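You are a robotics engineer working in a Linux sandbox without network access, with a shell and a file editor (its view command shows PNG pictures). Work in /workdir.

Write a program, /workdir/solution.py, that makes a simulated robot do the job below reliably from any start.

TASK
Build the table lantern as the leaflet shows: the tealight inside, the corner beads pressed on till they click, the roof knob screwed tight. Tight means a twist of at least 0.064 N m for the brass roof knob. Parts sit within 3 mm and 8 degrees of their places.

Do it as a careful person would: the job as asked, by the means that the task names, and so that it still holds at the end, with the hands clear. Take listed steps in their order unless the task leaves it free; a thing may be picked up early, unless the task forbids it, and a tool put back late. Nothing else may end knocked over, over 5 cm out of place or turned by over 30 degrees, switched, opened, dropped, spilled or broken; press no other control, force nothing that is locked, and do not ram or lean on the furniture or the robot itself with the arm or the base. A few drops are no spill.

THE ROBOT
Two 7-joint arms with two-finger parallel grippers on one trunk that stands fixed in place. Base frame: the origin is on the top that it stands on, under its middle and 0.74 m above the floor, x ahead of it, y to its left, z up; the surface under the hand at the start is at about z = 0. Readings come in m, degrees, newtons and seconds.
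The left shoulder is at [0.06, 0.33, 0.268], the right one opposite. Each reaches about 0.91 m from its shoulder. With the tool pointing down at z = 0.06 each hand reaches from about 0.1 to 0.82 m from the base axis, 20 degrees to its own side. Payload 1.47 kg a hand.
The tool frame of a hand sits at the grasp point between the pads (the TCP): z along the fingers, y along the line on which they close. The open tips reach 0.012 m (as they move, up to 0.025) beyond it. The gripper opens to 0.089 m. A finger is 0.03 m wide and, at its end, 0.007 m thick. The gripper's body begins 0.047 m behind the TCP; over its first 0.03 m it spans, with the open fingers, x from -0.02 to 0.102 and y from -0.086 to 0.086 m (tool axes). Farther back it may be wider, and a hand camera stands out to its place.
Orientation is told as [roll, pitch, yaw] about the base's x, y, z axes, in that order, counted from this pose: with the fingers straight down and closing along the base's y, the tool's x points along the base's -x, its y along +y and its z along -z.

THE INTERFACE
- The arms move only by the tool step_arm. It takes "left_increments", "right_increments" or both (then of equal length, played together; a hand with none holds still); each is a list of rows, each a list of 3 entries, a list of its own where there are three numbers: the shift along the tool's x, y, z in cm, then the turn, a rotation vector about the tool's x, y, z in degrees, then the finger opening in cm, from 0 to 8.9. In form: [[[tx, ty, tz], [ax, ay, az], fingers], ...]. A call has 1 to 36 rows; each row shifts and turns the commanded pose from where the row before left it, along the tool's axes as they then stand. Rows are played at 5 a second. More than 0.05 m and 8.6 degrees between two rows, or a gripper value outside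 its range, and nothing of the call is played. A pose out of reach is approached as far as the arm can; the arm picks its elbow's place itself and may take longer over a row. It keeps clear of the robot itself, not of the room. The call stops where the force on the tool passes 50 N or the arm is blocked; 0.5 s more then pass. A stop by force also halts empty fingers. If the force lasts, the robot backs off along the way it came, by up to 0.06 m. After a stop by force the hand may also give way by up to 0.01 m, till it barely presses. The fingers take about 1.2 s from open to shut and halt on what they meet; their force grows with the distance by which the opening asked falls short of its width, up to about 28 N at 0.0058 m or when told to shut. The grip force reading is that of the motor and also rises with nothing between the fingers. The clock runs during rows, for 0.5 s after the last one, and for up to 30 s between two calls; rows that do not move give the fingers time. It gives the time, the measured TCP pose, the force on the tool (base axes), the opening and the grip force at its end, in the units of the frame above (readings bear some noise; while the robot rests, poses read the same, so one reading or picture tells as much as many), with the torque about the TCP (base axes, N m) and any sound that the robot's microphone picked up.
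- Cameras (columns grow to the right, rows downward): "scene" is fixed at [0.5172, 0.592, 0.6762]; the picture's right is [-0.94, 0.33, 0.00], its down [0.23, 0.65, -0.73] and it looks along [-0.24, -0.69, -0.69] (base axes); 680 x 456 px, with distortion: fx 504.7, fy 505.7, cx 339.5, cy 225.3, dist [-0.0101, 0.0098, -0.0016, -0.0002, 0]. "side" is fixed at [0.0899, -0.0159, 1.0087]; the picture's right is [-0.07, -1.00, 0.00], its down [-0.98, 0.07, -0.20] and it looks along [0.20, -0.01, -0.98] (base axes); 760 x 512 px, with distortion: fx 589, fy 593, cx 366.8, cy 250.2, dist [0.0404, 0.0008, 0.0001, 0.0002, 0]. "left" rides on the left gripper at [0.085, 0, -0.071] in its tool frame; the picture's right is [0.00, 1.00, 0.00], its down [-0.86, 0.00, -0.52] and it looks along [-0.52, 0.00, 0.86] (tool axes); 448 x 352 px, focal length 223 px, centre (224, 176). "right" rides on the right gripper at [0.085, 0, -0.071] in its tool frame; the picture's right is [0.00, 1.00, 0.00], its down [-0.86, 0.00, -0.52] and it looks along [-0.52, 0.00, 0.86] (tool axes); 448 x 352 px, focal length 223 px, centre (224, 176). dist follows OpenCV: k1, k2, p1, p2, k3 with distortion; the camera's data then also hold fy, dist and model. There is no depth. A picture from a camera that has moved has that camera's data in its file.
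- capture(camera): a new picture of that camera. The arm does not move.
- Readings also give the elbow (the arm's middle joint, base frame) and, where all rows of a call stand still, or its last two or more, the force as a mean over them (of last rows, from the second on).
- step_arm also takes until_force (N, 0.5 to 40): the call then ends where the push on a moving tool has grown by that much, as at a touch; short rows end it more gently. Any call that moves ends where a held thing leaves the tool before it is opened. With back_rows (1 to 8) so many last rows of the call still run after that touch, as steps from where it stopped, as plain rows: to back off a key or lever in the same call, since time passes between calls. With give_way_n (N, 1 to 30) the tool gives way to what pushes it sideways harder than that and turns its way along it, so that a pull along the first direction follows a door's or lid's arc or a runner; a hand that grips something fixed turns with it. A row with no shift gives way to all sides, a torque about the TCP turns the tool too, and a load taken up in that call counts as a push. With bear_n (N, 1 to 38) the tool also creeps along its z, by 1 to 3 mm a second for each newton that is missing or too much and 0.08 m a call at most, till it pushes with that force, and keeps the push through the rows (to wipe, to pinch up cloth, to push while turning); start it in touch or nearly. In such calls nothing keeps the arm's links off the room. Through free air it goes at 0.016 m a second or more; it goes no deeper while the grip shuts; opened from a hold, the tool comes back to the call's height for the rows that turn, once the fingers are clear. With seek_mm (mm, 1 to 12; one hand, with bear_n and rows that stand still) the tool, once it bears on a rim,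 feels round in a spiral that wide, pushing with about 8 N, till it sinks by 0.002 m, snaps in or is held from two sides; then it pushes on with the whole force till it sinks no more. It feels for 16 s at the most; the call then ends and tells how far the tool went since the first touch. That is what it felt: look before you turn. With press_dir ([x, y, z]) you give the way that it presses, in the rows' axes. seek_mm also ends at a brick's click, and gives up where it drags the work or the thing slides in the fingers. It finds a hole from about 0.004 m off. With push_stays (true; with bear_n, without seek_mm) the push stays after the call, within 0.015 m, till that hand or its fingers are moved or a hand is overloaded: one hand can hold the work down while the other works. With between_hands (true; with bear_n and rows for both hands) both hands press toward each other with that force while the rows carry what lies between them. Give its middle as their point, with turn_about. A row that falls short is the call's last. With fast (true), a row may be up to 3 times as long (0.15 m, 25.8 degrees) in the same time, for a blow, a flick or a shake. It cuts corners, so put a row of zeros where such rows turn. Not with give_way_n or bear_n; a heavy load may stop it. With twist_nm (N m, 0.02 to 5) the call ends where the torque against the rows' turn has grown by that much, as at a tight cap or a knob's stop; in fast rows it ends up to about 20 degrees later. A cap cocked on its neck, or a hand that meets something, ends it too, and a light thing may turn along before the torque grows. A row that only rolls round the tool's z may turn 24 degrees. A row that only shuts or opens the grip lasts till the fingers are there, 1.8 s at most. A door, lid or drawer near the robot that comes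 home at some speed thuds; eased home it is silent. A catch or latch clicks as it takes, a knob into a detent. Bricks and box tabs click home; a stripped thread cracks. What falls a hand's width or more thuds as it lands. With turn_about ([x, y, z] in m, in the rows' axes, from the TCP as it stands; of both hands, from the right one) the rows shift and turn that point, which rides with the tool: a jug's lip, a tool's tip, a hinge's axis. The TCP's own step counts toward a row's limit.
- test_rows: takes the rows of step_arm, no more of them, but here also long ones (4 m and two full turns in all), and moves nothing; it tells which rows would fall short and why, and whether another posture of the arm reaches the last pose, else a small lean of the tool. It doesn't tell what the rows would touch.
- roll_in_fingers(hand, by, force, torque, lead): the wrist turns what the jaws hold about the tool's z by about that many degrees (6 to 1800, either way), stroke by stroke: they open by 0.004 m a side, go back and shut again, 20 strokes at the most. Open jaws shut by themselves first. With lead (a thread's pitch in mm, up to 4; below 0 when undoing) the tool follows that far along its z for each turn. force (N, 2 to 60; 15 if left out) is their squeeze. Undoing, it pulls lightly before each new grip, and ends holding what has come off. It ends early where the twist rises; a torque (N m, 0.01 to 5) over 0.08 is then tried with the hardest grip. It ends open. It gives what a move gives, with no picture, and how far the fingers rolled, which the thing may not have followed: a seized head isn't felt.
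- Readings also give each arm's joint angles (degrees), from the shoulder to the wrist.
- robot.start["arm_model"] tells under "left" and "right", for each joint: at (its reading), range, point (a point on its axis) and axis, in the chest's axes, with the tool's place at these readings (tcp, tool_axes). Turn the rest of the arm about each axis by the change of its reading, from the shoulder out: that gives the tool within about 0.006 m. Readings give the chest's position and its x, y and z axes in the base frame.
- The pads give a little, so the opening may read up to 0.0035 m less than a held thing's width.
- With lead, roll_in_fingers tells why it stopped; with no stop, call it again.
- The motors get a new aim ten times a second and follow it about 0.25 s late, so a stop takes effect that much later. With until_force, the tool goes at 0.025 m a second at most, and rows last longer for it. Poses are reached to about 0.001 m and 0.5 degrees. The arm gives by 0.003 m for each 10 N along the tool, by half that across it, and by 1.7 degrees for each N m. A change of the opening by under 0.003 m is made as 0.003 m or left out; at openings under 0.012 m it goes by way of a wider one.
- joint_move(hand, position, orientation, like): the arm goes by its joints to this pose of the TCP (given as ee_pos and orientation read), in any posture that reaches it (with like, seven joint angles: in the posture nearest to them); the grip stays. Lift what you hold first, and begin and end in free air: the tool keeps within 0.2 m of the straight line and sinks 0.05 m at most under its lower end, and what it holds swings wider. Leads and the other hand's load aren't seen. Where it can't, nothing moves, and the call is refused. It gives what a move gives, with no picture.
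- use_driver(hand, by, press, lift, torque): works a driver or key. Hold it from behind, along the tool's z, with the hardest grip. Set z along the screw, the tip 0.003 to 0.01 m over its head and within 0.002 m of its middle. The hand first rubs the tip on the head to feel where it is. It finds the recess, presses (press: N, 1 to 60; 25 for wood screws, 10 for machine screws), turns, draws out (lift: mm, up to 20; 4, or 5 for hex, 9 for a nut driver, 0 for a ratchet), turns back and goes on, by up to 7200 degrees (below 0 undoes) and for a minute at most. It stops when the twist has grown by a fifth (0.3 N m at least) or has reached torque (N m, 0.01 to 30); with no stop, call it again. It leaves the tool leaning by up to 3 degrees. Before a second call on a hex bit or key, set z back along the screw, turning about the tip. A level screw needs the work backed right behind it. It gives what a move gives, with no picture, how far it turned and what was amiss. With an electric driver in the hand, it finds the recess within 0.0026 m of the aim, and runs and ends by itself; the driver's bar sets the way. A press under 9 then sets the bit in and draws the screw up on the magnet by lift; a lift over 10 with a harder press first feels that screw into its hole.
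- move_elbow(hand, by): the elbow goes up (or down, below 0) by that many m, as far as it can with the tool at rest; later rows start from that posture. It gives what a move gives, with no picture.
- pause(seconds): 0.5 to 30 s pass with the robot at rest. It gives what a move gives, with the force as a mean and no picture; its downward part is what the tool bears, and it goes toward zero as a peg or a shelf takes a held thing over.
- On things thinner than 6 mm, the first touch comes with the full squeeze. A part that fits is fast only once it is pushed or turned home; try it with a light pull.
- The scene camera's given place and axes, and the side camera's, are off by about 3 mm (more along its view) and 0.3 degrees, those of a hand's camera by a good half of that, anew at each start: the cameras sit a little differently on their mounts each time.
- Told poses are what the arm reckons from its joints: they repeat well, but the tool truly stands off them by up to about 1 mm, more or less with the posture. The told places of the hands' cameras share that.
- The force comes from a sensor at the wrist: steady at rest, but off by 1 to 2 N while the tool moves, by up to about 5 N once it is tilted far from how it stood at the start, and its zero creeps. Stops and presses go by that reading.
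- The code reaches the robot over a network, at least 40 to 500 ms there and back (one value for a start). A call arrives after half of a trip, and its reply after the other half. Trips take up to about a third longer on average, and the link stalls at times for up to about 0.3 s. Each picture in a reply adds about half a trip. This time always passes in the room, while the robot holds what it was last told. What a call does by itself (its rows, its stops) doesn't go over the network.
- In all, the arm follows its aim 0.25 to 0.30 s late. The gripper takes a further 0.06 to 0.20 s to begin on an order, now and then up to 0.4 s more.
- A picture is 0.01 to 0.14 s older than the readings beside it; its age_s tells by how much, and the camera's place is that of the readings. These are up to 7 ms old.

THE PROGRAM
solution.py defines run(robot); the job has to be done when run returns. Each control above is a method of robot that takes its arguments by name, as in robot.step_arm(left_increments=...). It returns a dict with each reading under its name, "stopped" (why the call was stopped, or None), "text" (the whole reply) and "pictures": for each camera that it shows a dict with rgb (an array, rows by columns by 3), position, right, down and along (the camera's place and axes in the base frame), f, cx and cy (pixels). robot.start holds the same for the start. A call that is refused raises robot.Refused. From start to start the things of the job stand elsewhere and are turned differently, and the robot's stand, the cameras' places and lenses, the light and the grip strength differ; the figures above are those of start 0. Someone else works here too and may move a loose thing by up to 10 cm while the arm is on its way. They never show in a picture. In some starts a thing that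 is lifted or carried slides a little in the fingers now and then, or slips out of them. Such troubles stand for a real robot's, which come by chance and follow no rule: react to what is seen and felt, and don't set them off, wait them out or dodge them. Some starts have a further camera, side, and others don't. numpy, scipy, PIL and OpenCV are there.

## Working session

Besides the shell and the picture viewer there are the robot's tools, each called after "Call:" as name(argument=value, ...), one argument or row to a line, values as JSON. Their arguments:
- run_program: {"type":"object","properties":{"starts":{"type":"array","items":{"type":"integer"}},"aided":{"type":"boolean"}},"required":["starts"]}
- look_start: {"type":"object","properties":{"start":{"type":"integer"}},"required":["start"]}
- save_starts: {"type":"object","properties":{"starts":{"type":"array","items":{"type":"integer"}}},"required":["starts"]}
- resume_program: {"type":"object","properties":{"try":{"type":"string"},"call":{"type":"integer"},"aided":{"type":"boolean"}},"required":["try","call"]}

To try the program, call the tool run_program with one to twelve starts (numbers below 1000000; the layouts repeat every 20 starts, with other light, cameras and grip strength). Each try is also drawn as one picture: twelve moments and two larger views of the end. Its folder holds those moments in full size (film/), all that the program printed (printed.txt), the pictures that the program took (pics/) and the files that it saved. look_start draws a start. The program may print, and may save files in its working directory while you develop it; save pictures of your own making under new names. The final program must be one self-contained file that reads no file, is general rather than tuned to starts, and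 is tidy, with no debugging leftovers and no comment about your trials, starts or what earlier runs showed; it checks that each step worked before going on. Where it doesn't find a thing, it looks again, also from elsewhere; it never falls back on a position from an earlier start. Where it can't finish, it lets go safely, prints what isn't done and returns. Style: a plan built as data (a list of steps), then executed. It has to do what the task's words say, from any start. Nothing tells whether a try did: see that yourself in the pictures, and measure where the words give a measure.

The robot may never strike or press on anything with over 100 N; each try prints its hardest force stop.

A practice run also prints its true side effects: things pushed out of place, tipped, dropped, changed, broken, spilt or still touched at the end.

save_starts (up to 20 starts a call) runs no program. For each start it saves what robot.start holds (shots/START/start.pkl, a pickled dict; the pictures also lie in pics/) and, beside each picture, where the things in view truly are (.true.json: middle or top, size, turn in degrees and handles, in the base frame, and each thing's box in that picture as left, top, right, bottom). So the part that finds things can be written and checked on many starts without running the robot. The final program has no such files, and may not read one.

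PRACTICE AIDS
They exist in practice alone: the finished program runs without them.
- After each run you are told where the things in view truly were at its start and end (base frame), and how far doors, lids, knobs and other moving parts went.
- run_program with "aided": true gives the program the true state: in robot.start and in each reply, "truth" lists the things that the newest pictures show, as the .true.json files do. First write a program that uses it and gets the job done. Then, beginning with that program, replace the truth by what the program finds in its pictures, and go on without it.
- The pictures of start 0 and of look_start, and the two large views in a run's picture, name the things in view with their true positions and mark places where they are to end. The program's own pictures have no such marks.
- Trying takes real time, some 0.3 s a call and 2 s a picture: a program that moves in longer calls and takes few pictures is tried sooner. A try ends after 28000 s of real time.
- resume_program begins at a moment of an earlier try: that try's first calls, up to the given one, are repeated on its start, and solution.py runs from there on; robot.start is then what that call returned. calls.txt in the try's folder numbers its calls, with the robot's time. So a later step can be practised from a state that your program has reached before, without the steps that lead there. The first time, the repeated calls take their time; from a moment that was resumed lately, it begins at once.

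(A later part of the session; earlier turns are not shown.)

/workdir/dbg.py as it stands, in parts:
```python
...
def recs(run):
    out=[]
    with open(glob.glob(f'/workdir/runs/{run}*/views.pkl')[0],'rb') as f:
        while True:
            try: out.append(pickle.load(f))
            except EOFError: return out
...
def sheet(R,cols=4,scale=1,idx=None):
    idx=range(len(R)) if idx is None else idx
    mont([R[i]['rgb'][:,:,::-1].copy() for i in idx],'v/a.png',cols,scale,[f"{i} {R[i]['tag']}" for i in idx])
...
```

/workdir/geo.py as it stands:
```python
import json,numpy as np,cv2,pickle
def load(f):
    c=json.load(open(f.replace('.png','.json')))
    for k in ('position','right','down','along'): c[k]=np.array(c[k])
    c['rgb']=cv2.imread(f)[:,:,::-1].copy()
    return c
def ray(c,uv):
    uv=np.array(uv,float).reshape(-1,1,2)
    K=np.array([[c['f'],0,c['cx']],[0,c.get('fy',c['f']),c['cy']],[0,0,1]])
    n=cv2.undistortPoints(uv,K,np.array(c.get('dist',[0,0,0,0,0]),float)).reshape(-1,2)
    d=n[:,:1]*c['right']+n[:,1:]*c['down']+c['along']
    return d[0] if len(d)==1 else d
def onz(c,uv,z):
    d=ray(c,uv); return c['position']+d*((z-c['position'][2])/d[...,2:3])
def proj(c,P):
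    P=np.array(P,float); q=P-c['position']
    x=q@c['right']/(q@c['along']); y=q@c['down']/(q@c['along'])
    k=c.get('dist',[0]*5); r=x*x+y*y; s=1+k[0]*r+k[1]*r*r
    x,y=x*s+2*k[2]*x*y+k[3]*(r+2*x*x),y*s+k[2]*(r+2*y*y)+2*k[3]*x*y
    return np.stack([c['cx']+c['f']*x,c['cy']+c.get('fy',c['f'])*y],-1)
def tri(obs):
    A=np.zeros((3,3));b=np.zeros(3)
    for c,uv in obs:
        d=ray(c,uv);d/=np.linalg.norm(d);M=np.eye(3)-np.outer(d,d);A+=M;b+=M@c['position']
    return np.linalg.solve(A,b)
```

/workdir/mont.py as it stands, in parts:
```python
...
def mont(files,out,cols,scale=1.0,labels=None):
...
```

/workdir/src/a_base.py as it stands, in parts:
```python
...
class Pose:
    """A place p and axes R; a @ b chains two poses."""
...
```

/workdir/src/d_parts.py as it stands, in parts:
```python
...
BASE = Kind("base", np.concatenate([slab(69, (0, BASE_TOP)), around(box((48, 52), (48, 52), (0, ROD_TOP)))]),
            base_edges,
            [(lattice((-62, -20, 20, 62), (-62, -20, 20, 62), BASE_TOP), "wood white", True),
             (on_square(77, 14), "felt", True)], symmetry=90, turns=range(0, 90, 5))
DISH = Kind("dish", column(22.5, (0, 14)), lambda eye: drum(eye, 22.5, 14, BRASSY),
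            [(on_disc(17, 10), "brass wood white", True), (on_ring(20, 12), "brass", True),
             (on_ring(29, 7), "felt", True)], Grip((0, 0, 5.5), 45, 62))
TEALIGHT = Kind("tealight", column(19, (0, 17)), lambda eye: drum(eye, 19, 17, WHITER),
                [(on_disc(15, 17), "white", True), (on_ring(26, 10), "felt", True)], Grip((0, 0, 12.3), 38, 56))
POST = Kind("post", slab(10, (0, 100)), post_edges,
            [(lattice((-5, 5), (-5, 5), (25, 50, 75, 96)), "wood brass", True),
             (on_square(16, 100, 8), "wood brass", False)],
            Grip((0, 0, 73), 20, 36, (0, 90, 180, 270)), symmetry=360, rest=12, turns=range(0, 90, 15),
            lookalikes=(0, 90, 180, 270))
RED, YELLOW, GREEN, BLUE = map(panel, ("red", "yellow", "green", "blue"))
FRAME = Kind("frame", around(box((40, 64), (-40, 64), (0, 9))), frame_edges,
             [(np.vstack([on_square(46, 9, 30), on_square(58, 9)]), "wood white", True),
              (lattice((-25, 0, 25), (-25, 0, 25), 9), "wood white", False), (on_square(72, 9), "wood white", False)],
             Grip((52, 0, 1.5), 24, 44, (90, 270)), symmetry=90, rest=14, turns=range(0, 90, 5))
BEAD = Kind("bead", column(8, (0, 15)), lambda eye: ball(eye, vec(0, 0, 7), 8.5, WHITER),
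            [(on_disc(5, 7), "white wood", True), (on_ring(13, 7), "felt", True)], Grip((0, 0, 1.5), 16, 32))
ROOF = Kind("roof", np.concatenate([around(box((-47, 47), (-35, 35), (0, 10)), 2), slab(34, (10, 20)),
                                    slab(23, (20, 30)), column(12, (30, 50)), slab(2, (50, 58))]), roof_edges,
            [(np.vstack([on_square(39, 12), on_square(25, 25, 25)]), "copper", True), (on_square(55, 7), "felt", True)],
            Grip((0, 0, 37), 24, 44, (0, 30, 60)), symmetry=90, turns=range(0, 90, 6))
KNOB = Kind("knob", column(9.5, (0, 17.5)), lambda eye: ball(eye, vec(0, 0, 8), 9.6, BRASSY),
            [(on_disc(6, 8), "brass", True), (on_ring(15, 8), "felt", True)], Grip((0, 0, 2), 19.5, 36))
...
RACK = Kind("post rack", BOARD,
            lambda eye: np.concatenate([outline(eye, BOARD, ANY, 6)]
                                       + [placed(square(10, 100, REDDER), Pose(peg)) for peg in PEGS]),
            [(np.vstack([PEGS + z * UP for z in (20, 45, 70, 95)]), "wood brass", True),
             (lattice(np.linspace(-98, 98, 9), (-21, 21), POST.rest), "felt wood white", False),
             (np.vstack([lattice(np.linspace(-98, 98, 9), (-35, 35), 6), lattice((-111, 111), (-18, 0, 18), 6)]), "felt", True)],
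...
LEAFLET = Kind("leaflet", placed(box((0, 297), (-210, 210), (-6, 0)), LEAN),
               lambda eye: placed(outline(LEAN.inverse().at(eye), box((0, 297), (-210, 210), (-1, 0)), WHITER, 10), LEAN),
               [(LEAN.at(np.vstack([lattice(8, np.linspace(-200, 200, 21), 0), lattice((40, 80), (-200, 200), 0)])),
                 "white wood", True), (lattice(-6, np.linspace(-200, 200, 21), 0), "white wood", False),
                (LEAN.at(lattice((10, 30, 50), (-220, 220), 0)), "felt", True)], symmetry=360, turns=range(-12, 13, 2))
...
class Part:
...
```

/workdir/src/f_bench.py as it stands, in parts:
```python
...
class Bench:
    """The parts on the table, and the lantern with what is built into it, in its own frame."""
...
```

```bash
cd /workdir && wc runs/024_start0/log.txt && cut -c1-170 runs/024_start0/log.txt | head -210
```

```text
  308  3964 21675 runs/024_start0/log.txt
    0 == find the parts
   13   look 0 l [320. 130. 380.] yaw 90 tilt 0 q7 -50/-53 elb 551 w 88.8
   17   look 1 l [ 320. -100.  380.] yaw 90 tilt 0 q7 -30/-31 elb 554 w 88.8
   32   look 2 r [320. -20. 380.] yaw -90 tilt 0 q7 -39/-40 elb 565 w 88.8
   36   look 3 r [ 319. -250.  380.] yaw -90 tilt 0 q7 -58/-73 elb 521 w 88.8
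   41   look 4 r [ 320. -480.  380.] yaw -90 tilt 0 q7 -84/-120 elb 484 w 88.8
   41     find base [[319.0, 30.0, 4.0]]
   41     find leaflet [[548.0, -11.0, -1.0]]
   41     find post rack [[483.0, 190.0, 95.0]]
   41     find frame [[310.0, 220.0, 6.0]]
   41     find roof [[227.0, -232.0, 30.0]]
   41     find red panel [[493.0, -156.0, 89.0]]
   41     find green panel [[494.0, -275.0, 90.0]]
   41     find blue panel [[411.0, -156.0, 90.0]]
   41     find yellow panel [[415.0, -275.0, 89.0]]
   41     find dish [[203.0, -96.0, 0.0]]
   41     find tealight [[352.0, -97.0, 0.0]]
   41     find knob [[253.0, -364.0, 0.0]]
   41     find bead [[446.0, -50.0, 0.0], [498.0, 31.0, 0.0], [190.0, 38.0, 0.0], [433.0, 48.0, 0.0]]
   41 == dish into the base
   56   look 5 r [318.  30. 260.] yaw 9 tilt 0 q7 -131/-135 elb 564 w 88.8
   63   look 6 r [319.  30. 177.] yaw -80 tilt 0 q7 -44/-45 elb 562 w 88.8
   68   look 7 r [318.  30. 260.] yaw -171 tilt 0 q7 48/45 elb 565 w 88.8
   76   look 8 r [319.  30. 177.] yaw 100 tilt 0 q7 135/135 elb 562 w 88.8
   76     lantern [319.7   31.74   0.02   0.02  -0.09   4.19] share 0.93 (first 0.92) [ 0.34 -0.71  0.09 -0.23  0.07  0.02] 
   89   look 9 r [203. -97. 128.] yaw -60 tilt 0 q7 -35/-62 elb 513 w 61.9
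   89     part dish [1.05 1.35 0.  ] share 0.80 (first 0.72) 
   94   look 10 r [204. -95.  29.] yaw -60 tilt 0 q7 -38/-62 elb 557 w 61.9
   94     part dish [0.37 0.2  0.  ] share 0.97 (first 0.97) 
  110   look 11 r [319.  32.  69.] yaw -86 tilt 1 q7 -53/-40 elb 541 w 43.7
  110     held [-0.15  0.09  1.18  0.03  0.82 -0.  ] share 0.92 (first 0.92) 
  110     lantern [319.41  32.28  -0.33  -0.17  -0.12   4.25] share 0.91 (first 0.91)  
  110     host shift [0. 0. 0.] 0.91015625
  113     lower -0.2 off [0.65 0.39] F [0.0, -0.1, 0.4] () stop
  116 == tealight into the dish
  125   look 12 r [351. -97. 137.] yaw -60 tilt 0 q7 -58/-81 elb 542 w 55.9
  125     part tealight [0.44 0.69 0.  ] share 0.57 (first 0.57) 
  131   look 13 r [352. -96.  37.] yaw -60 tilt 0 q7 -60/-81 elb 546 w 55.9
  131     part tealight [-0.43  0.19  0.  ] share 0.78 (first 0.78) 
  145   look 14 r [320.  32.  86.] yaw -86 tilt 1 q7 -50/-40 elb 546 w 37.2
  145     held [-1.26 -0.01  1.12 -0.01 -0.12 -0.  ] share 0.77 (first 0.77) 
  145     lantern [319.79  33.19  -0.25  -0.11  -0.09   4.21] share 0.94 (first 0.94)  
  145     host shift [0. 0. 0.] 0.0
  148     lower 1.1 off [0.6  0.29] F [0.0, -0.1, 1.0] () stop
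  152 == post 1 onto its rod
  166   look 15 l [320.  34. 260.] yaw -4 tilt 0 q7 -131/-135 elb 563 w 88.8
  174   look 16 l [320.  34. 177.] yaw 86 tilt 0 q7 -44/-45 elb 566 w 88.8
  179   look 17 l [321.  33. 260.] yaw 176 tilt 0 q7 44/45 elb 564 w 88.8
  186   look 18 l [320.  33. 177.] yaw -94 tilt 0 q7 132/135 elb 565 w 88.8
  186     lantern [319.41  32.9   -0.03  -0.02  -0.04   4.05] share 0.95 (first 0.95) [-0.42  1.94 -2.26 -0.08 -0.02  0.01] 
  193   look 19 l [477. 271. 210.] yaw -175 tilt 0 q7 16/13 elb 565 w 36.0
  193     part post [   1.96   -1.9  -179.78] share 0.97 (first 0.84) 
  201   look 20 l [478. 272. 210.] yaw 95 tilt 0 q7 -73/-77 elb 565 w 36.0
  201     part post [-0.12  0.53 -0.26] share 1.00 (first 0.98) 
  207   look 21 l [479. 273. 110.] yaw 95 tilt 0 q7 -78/-77 elb 560 w 36.0
  207     part post [ 0.11 -0.48  0.2 ] share 0.96 (first 0.96) 
  215   look 22 l [365.  86. 252.] yaw -176 tilt 0 q7 43/42 elb 564 w 19.9
  215     held [-0.98 -0.72  0.25 -0.41  0.15  0.12] share 0.98 (first 0.97) 
  215     lantern [319.26  32.94  -0.03  -0.01   0.03   3.98] share 0.94 (first 0.94)  
  215     host shift [0. 0. 0.] 0.9425981873111783
  224     lower -0.5 off [0.44 0.83] F [0.1, 0.4, 1.4] () stop
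  227 == post 2 onto its rod
  234   look 23 l [481. 217. 210.] yaw -175 tilt 0 q7 21/20 elb 565 w 36.5
  234     part post [  2.05  -1.33 -90.47] share 0.99 (first 0.93) 
  242   look 24 l [482. 219. 210.] yaw 95 tilt 0 q7 -69/-71 elb 565 w 36.5
  242     part post [ 0.97 -0.    0.58] share 0.98 (first 0.98) 
  248   look 25 l [483. 219. 110.] yaw 95 tilt 0 q7 -71/-70 elb 557 w 36.5
  248     part post [-0.37  0.12 -0.16] share 0.94 (first 0.94) 
  256   look 26 l [266.  80. 253.] yaw -176 tilt 0 q7 48/55 elb 546 w 19.9
  256     held [-0.22 -0.67  0.24 -0.35  0.15 -0.16] share 0.93 (first 0.92) 
  256     lantern [320.47  34.57   0.09  -0.08  -0.11   3.73] share 0.92 (first 0.92)  
  256     host shift [ 0.  0. -0.] 0.9225512528473804
  264     lower 2.3 off [0.39 0.96] F [-0.7, 0.7, -0.1] () stop
  266     lower -0.5 off [0.59 0.86] F [-0.2, 0.4, 0.9] (8.0,) stop
  269 == post 3 onto its rod
  276   look 27 l [485. 163. 210.] yaw 95 tilt 0 q7 -63/-63 elb 562 w 36.5
  276     part post [   1.98   -2.05 -179.29] share 0.98 (first 0.86) 
  278   look 28 l [487. 166. 210.] yaw 96 tilt 0 q7 -63/-63 elb 562 w 36.5
  278     part post [ 0.23  0.26 -0.48] share 0.99 (first 0.99) 
  284   look 29 l [488. 165. 110.] yaw 95 tilt 0 q7 -65/-64 elb 552 w 36.5
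  284     part post [-0.52 -0.58 -0.25] share 0.96 (first 0.96) 
  292   look 30 l [274. -19. 252.] yaw 4 tilt 0 q7 -118/-118 elb 565 w 19.9
  292     held [-0.92 -0.84  0.29 -0.23  0.35 -0.13] share 0.93 (first 0.92) 
  292     lantern [321.08  34.18   0.53  -0.11   0.02   3.14] share 0.98 (first 0.98)  
  292     host shift [ 0.  0. -0.] 0.9789473684210527
  300     lower -1.0 off [ 1.9 -1.3] F [-0.2, 0.3, 0.8] () stop
  304 == post 4 onto its rod
  314   look 31 l [490. 109. 211.] yaw -175 tilt 0 q7 32/32 elb 557 w 36.5
  314     part post [  1.92  -1.46 -90.42] share 0.99 (first 0.92) 
  316   look 32 l [492. 111. 210.] yaw -175 tilt 0 q7 32/31 elb 557 w 36.5
  316     part post [ 0.25 -0.1  -0.13] share 0.99 (first 0.99) 
  322   look 33 l [493. 111. 111.] yaw -175 tilt 0 q7 31/31 elb 544 w 36.5
  322     part post [-0.08 -0.19  0.7 ] share 0.96 (first 0.96) 
  331   look 34 l [374. -14. 253.] yaw 93 tilt 0 q7 -40/-40 elb 563 w 19.9
  331     held [-0.78 -0.62  0.42 -0.36  0.47  0.08] share 0.92 (first 0.91) 
  331     lantern [321.15  33.43   0.12  -0.13  -0.03   3.77] share 0.98 (first 0.98)  
  331     host shift [0. 0. 0.] 0.9766233766233766
  339     lower -1.0 off [0.6  0.58] F [-0.5, -0.3, 0.9] () stop
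  343 == blue panel between its posts
  350   look 35 l [ 411. -156.  200.] yaw 90 tilt 0 q7 -32/-35 elb 506 w 30.5
  350     part blue panel [-4.08 -4.08  0.42] share 0.83 (first 0.62) 
  356   look 36 l [ 416. -160.   99.] yaw 91 tilt 0 q7 -32/-35 elb 482 w 30.5
  356     part blue panel [-0.24  0.17  0.16] share 0.64 (first 0.64) 
  367   look 37 l [318.  84. 231.] yaw -176 tilt 0 q7 46/47 elb 559 w 2.9
  367     held [-2.69 -0.31 -0.57  0.05 -1.02 -0.25] share 0.92 (first 0.87) 
  367     lantern [322.45  33.39   0.58  -0.06  -0.2    4.09] share 0.92 (first 0.92)  
  367     host shift [-0.13  0.07 -0.  ] 0.94
  370     lower 94.9 off [ 0.58 -0.02] F [0.4, 0.1, 0.2] () stop
  372   look 38 l [321.  84. 231.] yaw -176 tilt 1 q7 47/47 elb 559 w 2.9
  372     held [-1.03 -0.08  0.76  0.12  0.15 -0.21] share 0.97 (first 0.96) 
  372     lantern [322.16  33.8    0.49  -0.03  -0.15   4.1 ] share 0.96 (first 0.96)  
  372     host shift [-0.37  0.1   0.  ] 0.9295774647887324
  376     lower 94.1 off [ 0.95 -0.36] F [-0.1, 0.2, 0.3] () stop
  377     lower 93.6 off [ 0.65 -0.46] F [-0.1, 0.2, 0.1] (8.0,) stop
  379   look 39 l [321.  84. 232.] yaw -176 tilt 1 q7 46/47 elb 559 w 2.9
  379     held [-0.4   0.11  0.35  0.03  0.38  0.24] share 0.91 (first 0.86) 
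  379     lantern [323.26  34.23   0.41  -0.02  -0.13   3.19] share 0.96 (first 0.96)  
  379     host shift [-0.24  0.06 -0.  ] 0.9455782312925171
  383     lower 92.6 off [ 0.5  -0.35] F [-0.5, 0.2, 0.3] () stop
  384     lower 92.4 off [ 1.   -0.65] F [0.6, -0.2, -0.3] (8.0,) stop
  386   look 40 l [324.  85. 233.] yaw -177 tilt 0 q7 45/46 elb 560 w 2.9
  386     held [-0.25 -0.05  0.18 -0.04  0.75  0.04] share 0.92 (first 0.89) 
  386     lantern [324.2   35.01   0.2   -0.02  -0.07   2.37] share 0.93 (first 0.93)  
  386     host shift [-0.1   0.04 -0.01] 0.952054794520548
  390     lower 92.2 off [ 0.08 -0.17] F [0.0, 0.3, 0.5] () stop
  391     lower 91.6 off [ 0.28 -0.17] F [-0.1, -0.2, 0.7] (8.0,) stop
  393   look 41 l [326.  86. 232.] yaw -178 tilt 0 q7 43/45 elb 560 w 2.9
  393     held [ 0.05  0.27  0.12  0.05  0.82 -0.01] share 0.90 (first 0.90) 
  393     lantern [325.77  35.75   0.16   0.01  -0.08   0.88] share 0.95 (first 0.95)  
  393     host shift [-0.11 -0.07 -0.  ] 0.9523809523809523
  397     lower 91.7 off [-0.23  0.43] F [-0.5, 0.5, 0.5] () stop
  398     lower 91.4 off [ 0.47 -0.47] F [0.0, 0.1, -0.1] (8.0,) stop
  400   look 42 l [329.  87. 232.] yaw -179 tilt 1 q7 41/43 elb 561 w 2.9
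  400     held [-0.34  0.06 -0.33 -0.04  0.49 -0.02] share 0.92 (first 0.90) 
  400     lantern [327.09  36.28   0.24   0.01  -0.08  -0.37] share 0.94 (first 0.94)  
  400     host shift [-0.08 -0.08 -0.  ] 0.9337748344370861
  404     lower 91.7 off [ 0.29 -0.65] F [0.0, 0.0, 0.7] () stop
  405     lower 91.1 off [-0.01  0.35] F [0.1, 0.2, 0.6] (8.0,) stop
  408   look 43 l [332.  87. 232.] yaw 179 tilt 2 q7 39/41 elb 562 w 2.9
  408     held [-0.   -0.16  0.35  0.09  0.87 -0.02] share 0.91 (first 0.89) 
  408     lantern [328.85  37.31  -0.15   0.01  -0.02  -1.92] share 0.93 (first 0.93)  
  408     host shift [-0.12 -0.09  0.  ] 0.9215686274509803
  411     lower 92.2 off [0.08 0.02] F [0.0, 0.4, 0.5] () stop
  412     lower 92.2 off [ 0.58 -0.28] F [-0.2, 0.4, 0.2] (8.0,) stop
  414 !! blue panel between its posts: the blue panel does not go in
  415 == blue panel between its posts
  417   look 44 l [335.  87. 231.] yaw 178 tilt 3 q7 36/39 elb 563 w 2.9
  417     held [ 2.9  -0.33  5.41 -0.11  5.55 -0.08] share 0.92 (first 0.81) 
  417     lantern [330.17  37.93   0.16   0.04  -0.1   -3.04] share 0.95 (first 0.95)  
  418   look 45 l [337.  88. 237.] yaw 177 tilt 8 q7 33/38 elb 565 w 2.9
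  418     held [-1.57  0.24 -0.62  0.1  -0.64  0.14] share 0.91 (first 0.90) 
  418     lantern [330.39  37.6    0.15  -0.    -0.16  -3.1 ] share 0.97 (first 0.97)  
  418     host shift [-0.09 -0.09 -0.  ] 0.9202453987730062
  426     lower -3.3 off [ 0.44 -0.4 ] F [-0.9, 0.1, 1.8] () free
  430 == green panel between its posts
  444   look 46 r [ 495. -275.  199.] yaw -90 tilt 0 q7 -48/-83 elb 487 w 30.0
  444     part green panel [ 2.19 -3.75 -0.23] share 0.94 (first 0.93) 
  449   look 47 r [ 498. -274.   99.] yaw -90 tilt 0 q7 -44/-83 elb 473 w 30.0
  449     part green panel [0. 0. 0.] share 0.31 (first 0.31) FAIL
  449 !! green panel between its posts: the green panel is not where it was
  461   look 48 r [ 498. -273.  308.] yaw -113 tilt 0 q7 -33/-60 elb 518 w 88.8
  466   look 49 r [ 497. -273.  308.] yaw 127 tilt 0 q7 71/60 elb 559 w 88.8
  466     find green panel [[494.0, -272.0, 91.0]]
  466 == green panel between its posts
  472   look 50 r [ 495. -272.  199.] yaw 91 tilt 0 q7 102/97 elb 562 w 30.0
  472     part green panel [ 4.63 -1.3   1.38] share 0.89 (first 0.85) 
  478   look 51 r [ 496. -268.   99.] yaw 92 tilt 0 q7 86/96 elb 551 w 30.0
  478     part green panel [ 1.22 -1.64 -1.03] share 0.75 (first 0.75) 
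  492   look 52 r [380.  35. 230.] yaw -93 tilt 0 q7 -46/-38 elb 554 w 2.9
  492     held [ 1.52 -0.42 -0.15  0.22 -0.86 -0.36] share 0.93 (first 0.87) 
  492     lantern [331.15  37.32  -0.11  -0.08  -0.1   -3.19] share 0.94 (first 0.94)  
  492     host shift [-0.07  0.13  0.  ] 0.8861788617886179
  493 !! green panel between its posts: stopped in row 1 (right hand): the force on the tool changed by as much as was asked; the commanded pose now lies on the row's lin
  495 == green panel between its posts
  497   look 53 r [381.  32. 230.] yaw -93 tilt 1 q7 -45/-38 elb 556 w 2.9
  497     held [ 1.3  -0.12  1.09 -0.1   4.38  0.18] share 0.96 (first 0.79) 
  497     lantern [331.03  37.74  -0.21  -0.13  -0.11  -3.2 ] share 0.94 (first 0.94)  
  498   look 54 r [382.  33. 232.] yaw -93 tilt 4 q7 -48/-38 elb 547 w 2.9
  498     held [ 0.81 -0.47 -0.26 -0.18 -0.46 -0.44] share 0.72 (first 0.68) 
  498     lantern [331.21  37.47  -0.04  -0.18  -0.15  -3.19] share 0.94 (first 0.94)  
  498     host shift [-0.03  0.15 -0.  ] 0.8217054263565892
  504     lower 44.7 off [-0.11 -0.15] F [-0.4, -0.4, -2.2] () stop
  507     lower 0.2 off [ 0.19 -0.45] F [-0.2, -0.2, 5.2] (8.0,) free
  511 == yellow panel between its posts
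  518   look 55 r [ 415. -274.  200.] yaw -90 tilt 0 q7 -45/-81 elb 487 w 30.0
  518     part yellow panel [ 1.65 -1.97  1.32] share 1.00 (first 0.55) 
  523   look 56 r [ 417. -274.  100.] yaw -89 tilt 0 q7 -43/-82 elb 493 w 30.0
  523     part yellow panel [0. 0. 0.] share 0.37 (first 0.37) FAIL
  523 !! yellow panel between its posts: the yellow panel is not where it was
  534   look 57 r [ 417. -273.  308.] yaw -111 tilt 0 q7 -31/-60 elb 510 w 88.8
  540   look 58 r [ 417. -273.  308.] yaw 129 tilt 0 q7 74/60 elb 548 w 88.8
  540     find yellow panel [[415.0, -272.0, 91.0]]
  540 == yellow panel between its posts
  546   look 59 r [ 415. -272.  199.] yaw 91 tilt 0 q7 109/98 elb 556 w 29.5
  546     part yellow panel [-1.99 -0.63  1.18] share 0.85 (first 0.77) 
  552   look 60 r [ 416. -274.  100.] yaw 92 tilt 0 q7 104/97 elb 564 w 29.5
  552     part yellow panel [ 0.74 -0.91  0.33] share 0.53 (first 0.53) 
  562   look 61 r [328. -12. 231.] yaw 177 tilt 0 q7 56/53 elb 565 w 2.9
  562     held [ 0.68 -0.48 -0.07  0.04  0.04 -0.23] share 0.88 (first 0.81) 
  562     lantern [332.71  39.83   0.05   0.1    0.03  -2.98] share 0.92 (first 0.92)  
  562     host shift [-0.02 -0.08 -0.01] 0.9517241379310345
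  569     lower 0.3 off [-0.32 -0.27] F [0.1, -0.2, 1.0] () stop
  573 == red panel between its posts
  580   look 62 r [ 494. -156.  200.] yaw 89 tilt 0 q7 112/113 elb 560 w 30.0
  580     part red panel [-5.78 -1.84 -0.03] share 0.57 (first 0.50) 
  586   look 63 r [ 495. -162.  100.] yaw 89 tilt 0 q7 107/112 elb 546 w 30.0
  586     part red panel [0. 0. 0.] share 0.39 (first 0.39) FAIL
  586 !! red panel between its posts: the red panel is not where it was
  601   look 64 r [ 495. -161.  309.] yaw -99 tilt 0 q7 -59/-60 elb 563 w 88.8
  606   look 65 r [ 495. -161.  308.] yaw 141 tilt 0 q7 61/60 elb 563 w 88.8
```

```bash
cd /workdir && cut -c1-170 runs/024_start0/log.txt | tail -n +211 | head -70; tail -1 runs/024_start0/log.txt; ls runs/024_start0 runs/024_start0/film | head -40
```

```text
  606     find red panel [[488.0, -155.0, 92.0]]
  606 == red panel between its posts
  612   look 66 r [ 487. -155.  199.] yaw 92 tilt 0 q7 110/110 elb 561 w 30.0
  612     part red panel [-1.16  2.82 -0.05] share 0.61 (first 0.56) 
  618   look 67 r [ 485. -157.  100.] yaw 92 tilt 0 q7 107/110 elb 549 w 30.0
  618     part red panel [ 0.19 -1.94 -0.03] share 0.58 (first 0.58) 
  630   look 68 r [283.  43. 231.] yaw -93 tilt 0 q7 -28/-28 elb 565 w 2.9
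  630     held [-2.77 -0.61  3.49 -0.21  4.51  0.29] share 0.96 (first 0.77) 
  630     lantern [333.25  40.13   0.49   0.02  -0.1   -2.9 ] share 0.92 (first 0.92)  
  631   look 69 r [284.  48. 235.] yaw -93 tilt 5 q7 -26/-28 elb 563 w 2.9
  631     held [ 0.2  -0.26 -0.15 -0.11 -0.14 -0.01] share 0.82 (first 0.82) 
  631     lantern [333.12  39.99   0.54  -0.01  -0.15  -2.92] share 0.95 (first 0.95)  
  631     host shift [ 0.01  0.02 -0.01] 0.948051948051948
  635     lower 88.4 off [-0.39 -0.04] F [0.4, 0.0, 0.9] () stop
  636     lower 86.5 off [0.11 1.46] F [0.7, 0.9, 0.3] (8.0,) stop
  639   look 70 r [284.  47. 236.] yaw -93 tilt 4 q7 -26/-28 elb 563 w 2.9
  639     held [ 0.01  0.35  0.29 -0.15 -0.63  0.1 ] share 0.98 (first 0.93) 
  639     lantern [332.04  38.04   0.59  -0.    -0.11  -1.15] share 0.96 (first 0.96)  
  640   look 71 r [283.  42. 236.] yaw -91 tilt 4 q7 -29/-30 elb 564 w 2.9
  640     held [-2.07 -0.17  0.4   0.3  -4.81 -0.25] share 0.96 (first 0.83) 
  640     lantern [332.13  38.23   0.58  -0.05  -0.1   -1.14] share 0.95 (first 0.95)  
  642   look 72 r [283.  45. 236.] yaw -91 tilt 1 q7 -30/-30 elb 565 w 2.9
  642     held [ 0.2   0.06  0.18  0.02 -0.14  0.04] share 0.96 (first 0.89) 
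  642     lantern [332.09  38.41   0.33   0.04  -0.14  -1.18] share 0.95 (first 0.95)  
  642     host shift [-0.03 -0.07 -0.01] 0.8503937007874016
  647     lower 43.0 off [0.33 0.29] F [-0.1, -0.7, -0.2] () stop
  650     lower -3.6 off [0.43 0.09] F [-0.1, -1.4, 3.5] (8.0,) free
  654 == frame onto the rods
  662   look 73 r [258. 215. 140.] yaw -84 tilt 0 q7 -24/-26 elb 509 w 43.9
  662     part frame [1.98 2.77 0.03] share 1.00 (first 1.00) 
  668   look 74 r [259. 217.  40.] yaw -84 tilt 0 q7 -23/-26 elb 478 w 43.9
  668     part frame [-0.19  0.57  0.12] share 1.00 (first 1.00) 
  678   look 75 r [279.  39. 180.] yaw -91 tilt 1 q7 -30/-29 elb 564 w 24.0
  678     held [ 0.15 -0.1  -0.39 -0.26 -0.11  0.11] share 0.95 (first 0.95) 
  678     lantern [332.74  42.35   0.73  -0.04  -0.13  -1.6 ] share 0.87 (first 0.40)  
  680   look 76 r [281.  43. 180.] yaw -92 tilt 1 q7 -29/-29 elb 564 w 24.0
  680     held [-0.06 -0.21  0.22  0.05  0.04 -0.01] share 0.92 (first 0.91) 
  680     lantern [332.73  42.03   0.34  -0.08  -0.09  -1.55] share 0.85 (first 0.85)  
  680     host shift [0. 0. 0.] 0.8489583333333334
  684     lower -0.2 off [0.25 0.82] F [0.3, 0.0, -0.3] () stop
  687 == bead 1 onto its rod
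  697   look 77 r [190.  38. 126.] yaw -30 tilt 0 q7 -80/-79 elb 565 w 31.9
  697     part bead [0.96 2.06 0.  ] share 0.96 (first 0.96) 
  703   look 78 r [190.  40.  26.] yaw -30 tilt 0 q7 -77/-79 elb 549 w 31.9
  703     part bead [-0.9   0.52  0.  ] share 1.00 (first 1.00) 
  713   look 79 r [384.  90. 181.] yaw -61 tilt 0 q7 -66/-66 elb 540 w 16.8
  713     held [-0.82 -0.05  0.64  0.   -0.03 -0.  ] share 0.80 (first 0.73) 
  713     lantern [333.27  41.51   0.22  -0.12  -0.1   -1.74] share 0.96 (first 0.96)  
  713     host shift [0. 0. 0.] 0.9614035087719298
  717     lower 0.8 off [0.06 0.53] F [0.6, 0.8, 1.2] () stop
  720 == bead 1 pressed till it clicks
  720   look 80 r [384.  90. 196.] yaw -62 tilt 0 q7 -66/-66 elb 542 w 31.7
  720     lantern [333.51  41.67   0.08  -0.15  -0.11  -1.51] share 0.97 (first 0.97)  
  726    text heard: snap
  726     bear 12 [385.2  91.8 163.1] yaw -62.0 twist -0.01 [-0.9, -2.1, 12.1]
  727 !! bead 1 pressed till it clicks: the arm fell short
  732 == bead 1 pressed till it clicks
  732   look 81 r [384.  90. 260.] yaw -62 tilt 0 q7 -65/-66 elb 547 w 13.9
  732     lantern [333.87  41.52  -0.03  -0.13  -0.11  -1.46] share 0.96 (first 0.96)  
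  740     bear 12 [385.4  91.1 163.3] yaw -62.0 twist -0.01 [0.3, -0.1, 11.9]
  742     bear 22 [385.5  91.1 163.2] yaw -62.0 twist 0.0 [-0.6, -1.8, 22.4]
  745     bear 31 [385.3  90.9 163.1] yaw -62.0 twist 0.0 [-0.5, -1.8, 31.4]
  747     bear 38 [385.3  90.7 163.1] yaw -61.9 twist 0.0 [-0.7, -0.9, 37.9]
  748 !! bead 1 pressed till it clicks: the arm fell short
  753 == bead 1 pressed till it clicks
  753   look 82 r [379.  83. 260.] yaw -62 tilt 0 q7 -65/-66 elb 549 w 13.9
  753     lantern [328.85  35.35  -0.01  -0.1   -0.08  -1.73] share 0.95 (first 0.14)  
  762     bear 12 [380.4  84.4 163.4] yaw -62.0 twist 0.0 [-0.4, -1.8, 11.8]
  764     bear 22 [380.3  84.2 163.2] yaw -62.0 twist 0.0 [-1.0, -2.4, 22.2]
  767     bear 31 [380.1  84.  162.9] yaw -62.0 twist 0.0 [-0.2, -1.4, 31.6]
  836 real 1199 s
runs/024_start0:
calls.txt
film
film.png
log.txt
pics
printed.txt
solution.py
views.pkl

runs/024_start0/film:
00_0s.png
01_30s.png
02_69s.png
03_95s.png
04_145s.png
05_186s.png
06_264s.png
07_339s.png
08_468s.png
09_581s.png
10_757s.png
11_836s.png
```

View /workdir/runs/024_start0/film.png

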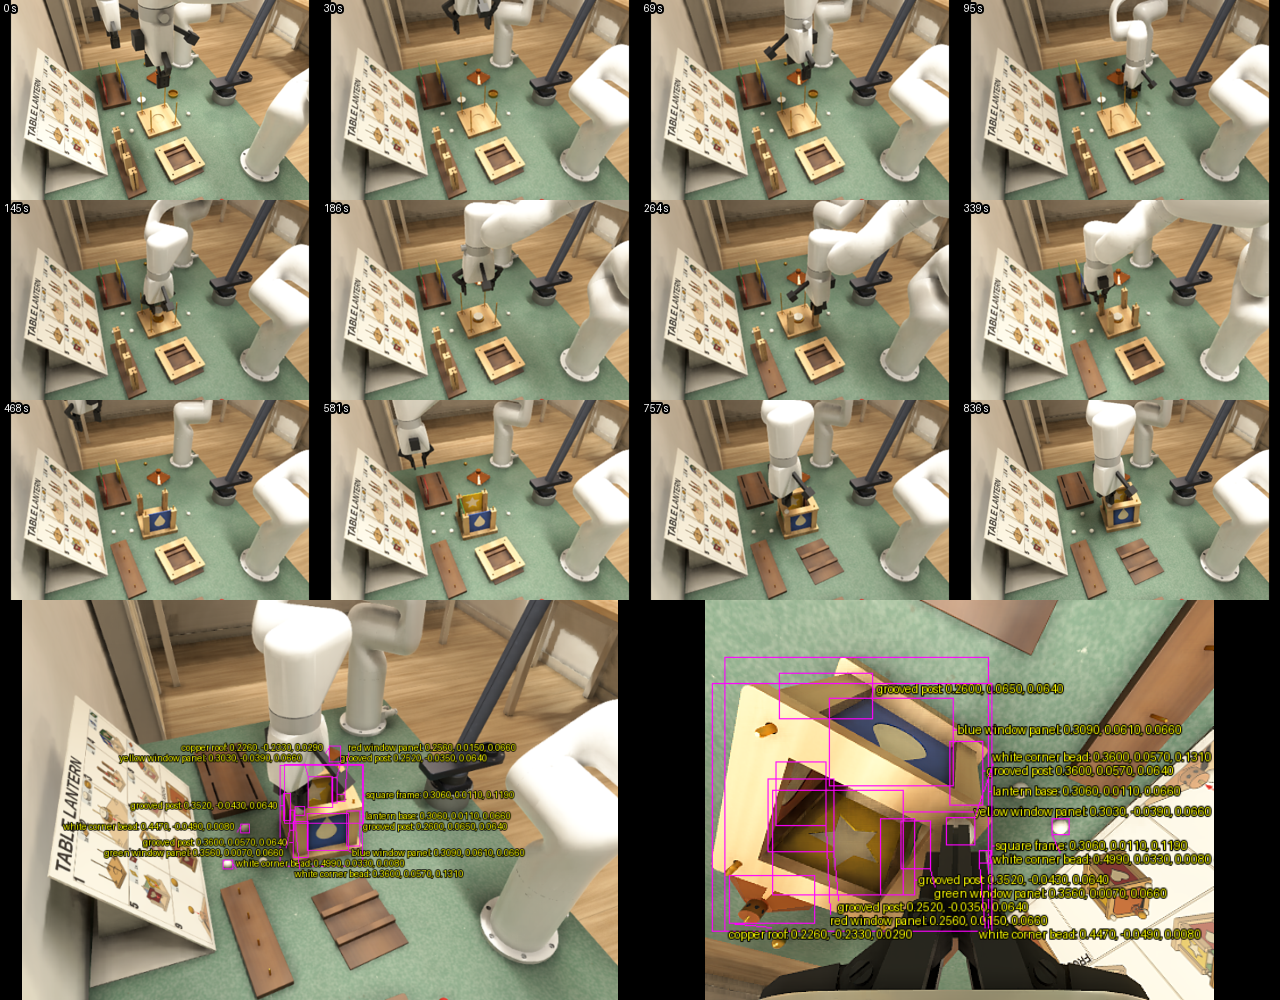

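```bash
cd /workdir && cat >> dbg.py <<'E'
KINDS={k.name:k for k in (BASE,DISH,TEALIGHT,POST,RED,YELLOW,GREEN,BLUE,FRAME,BEAD,ROOF,KNOB,RACK,LEAFLET)}
def rbench(r):
    b=Bench();b.lantern=r['lantern'] and Pose(*r['lantern']);b.built=[Part(KINDS[n],Pose(p,R)) for n,p,R in r['built']];b.loose=[Part(KINDS[n],Pose(p,R)) for n,p,R in r['loose']]
    return b,r['held'] and Part(KINDS[r['held'][0]],Pose(*r['held'][1:]))
def crop(r,x0,y0,x1,y1,k=3): return cv2.resize(r['rgb'][y0:y1,x0:x1,::-1].copy(),None,fx=k,fy=k,interpolation=cv2.INTER_CUBIC)
E
cat mont.py; cat > t.py <<'E'
from dbg import *
R=recs('024')
sheet(R,3,1,[35,36,37,46,47,63])
E
python t.py
```

```text
import sys,cv2,numpy as np
def mont(files,out,cols,scale=1.0,labels=None):
    ims=[cv2.imread(f) if isinstance(f,str) else f for f in files]
    ims=[cv2.resize(i,None,fx=scale,fy=scale,interpolation=cv2.INTER_AREA if scale<1 else cv2.INTER_CUBIC) for i in ims]
    h=max(i.shape[0] for i in ims);w=max(i.shape[1] for i in ims)
    rows=(len(ims)+cols-1)//cols
    M=np.zeros((rows*h,cols*w,3),np.uint8)
    for k,i in enumerate(ims):
        r,c=divmod(k,cols);M[r*h:r*h+i.shape[0],c*w:c*w+i.shape[1]]=i
        t=labels[k] if labels else (files[k][-22:] if isinstance(files[k],str) else str(k))
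        cv2.putText(M,str(t),(c*w+3,r*h+14),0,0.45,(255,0,255),1)
    cv2.imwrite(out,M)
if __name__=='__main__':
    mont(sys.argv[4:],sys.argv[1],int(sys.argv[2]),float(sys.argv[3]))
```

View /workdir/v/a.png

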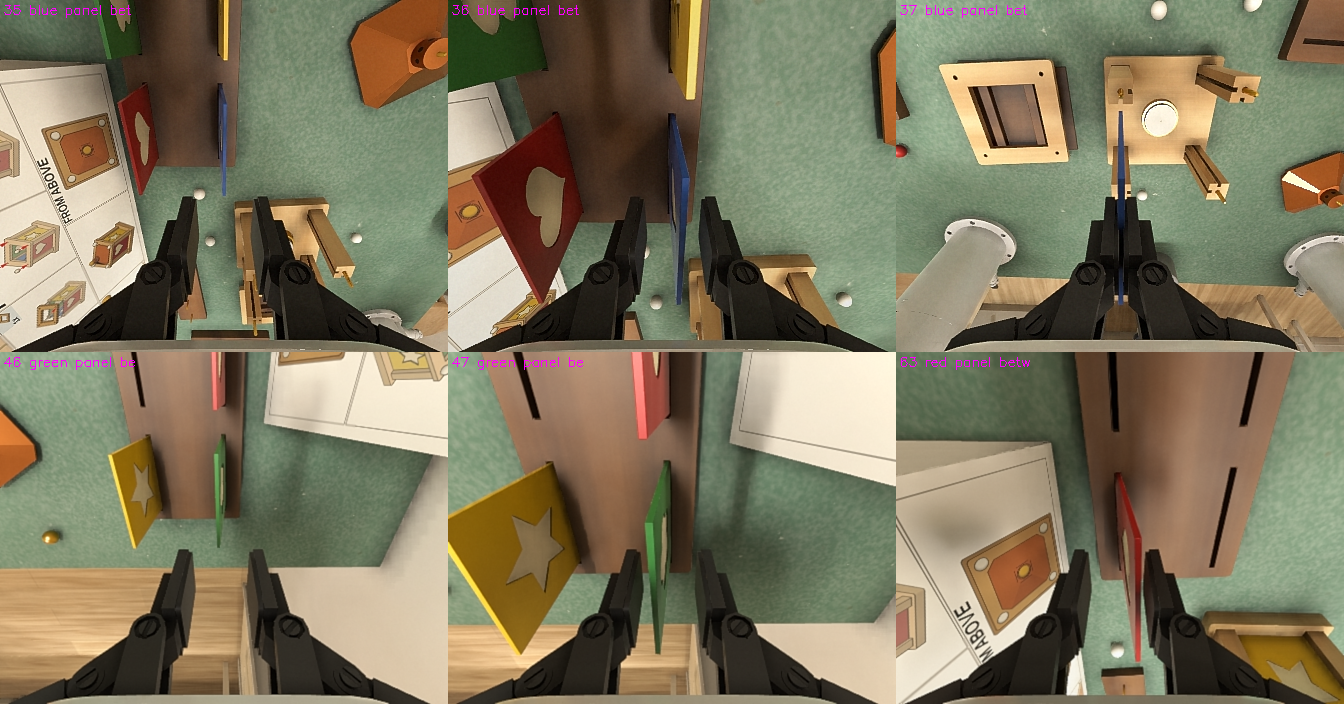

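```bash
cd /workdir && grep -n "" runs/024_start0/calls.txt | sed -n '385,412p' | cut -c1-260; ls runs/024_start0/pics | head -5; ls runs/024_start0/pics | wc -l
```

```text
385:385 684.8 s step_arm
386:386 687.2 s step_arm
387:387 689.1 s step_arm
388:388 691.4 s step_arm
389:389 697.4 s step_arm
390:390 697.4 s capture
391:391 698.4 s step_arm
392:392 703.0 s step_arm
393:393 703.0 s capture
394:394 704.5 s step_arm
395:395 706.1 s step_arm
396:396 707.8 s step_arm
397:397 709.5 s step_arm
398:398 713.3 s step_arm
399:399 713.4 s capture
400:400 715.0 s step_arm
401:401 716.6 s step_arm
402:402 717.8 s step_arm
403:403 720.2 s step_arm
404:404 720.3 s capture
405:405 721.5 s step_arm
406:406 723.5 s step_arm
407:407 725.9 s step_arm
408:408 726.7 s step_arm
409:409 727.9 s step_arm
410:410 731.5 s step_arm
411:411 731.6 s capture
412:412 735.3 s step_arm
000_left.json
000_left.png
000_right.json
000_right.png
000_scene.json
180
```

```bash
cd /workdir && cat > t.py <<'E'
from dbg import *
R=recs('024')
I=[37,38,44,52,53,61,68,72]
mont([crop(R[i],200,60,250,330,3) for i in I],'v/a.png',8,1,I)
E
python t.py
```

```text
(no output)
```

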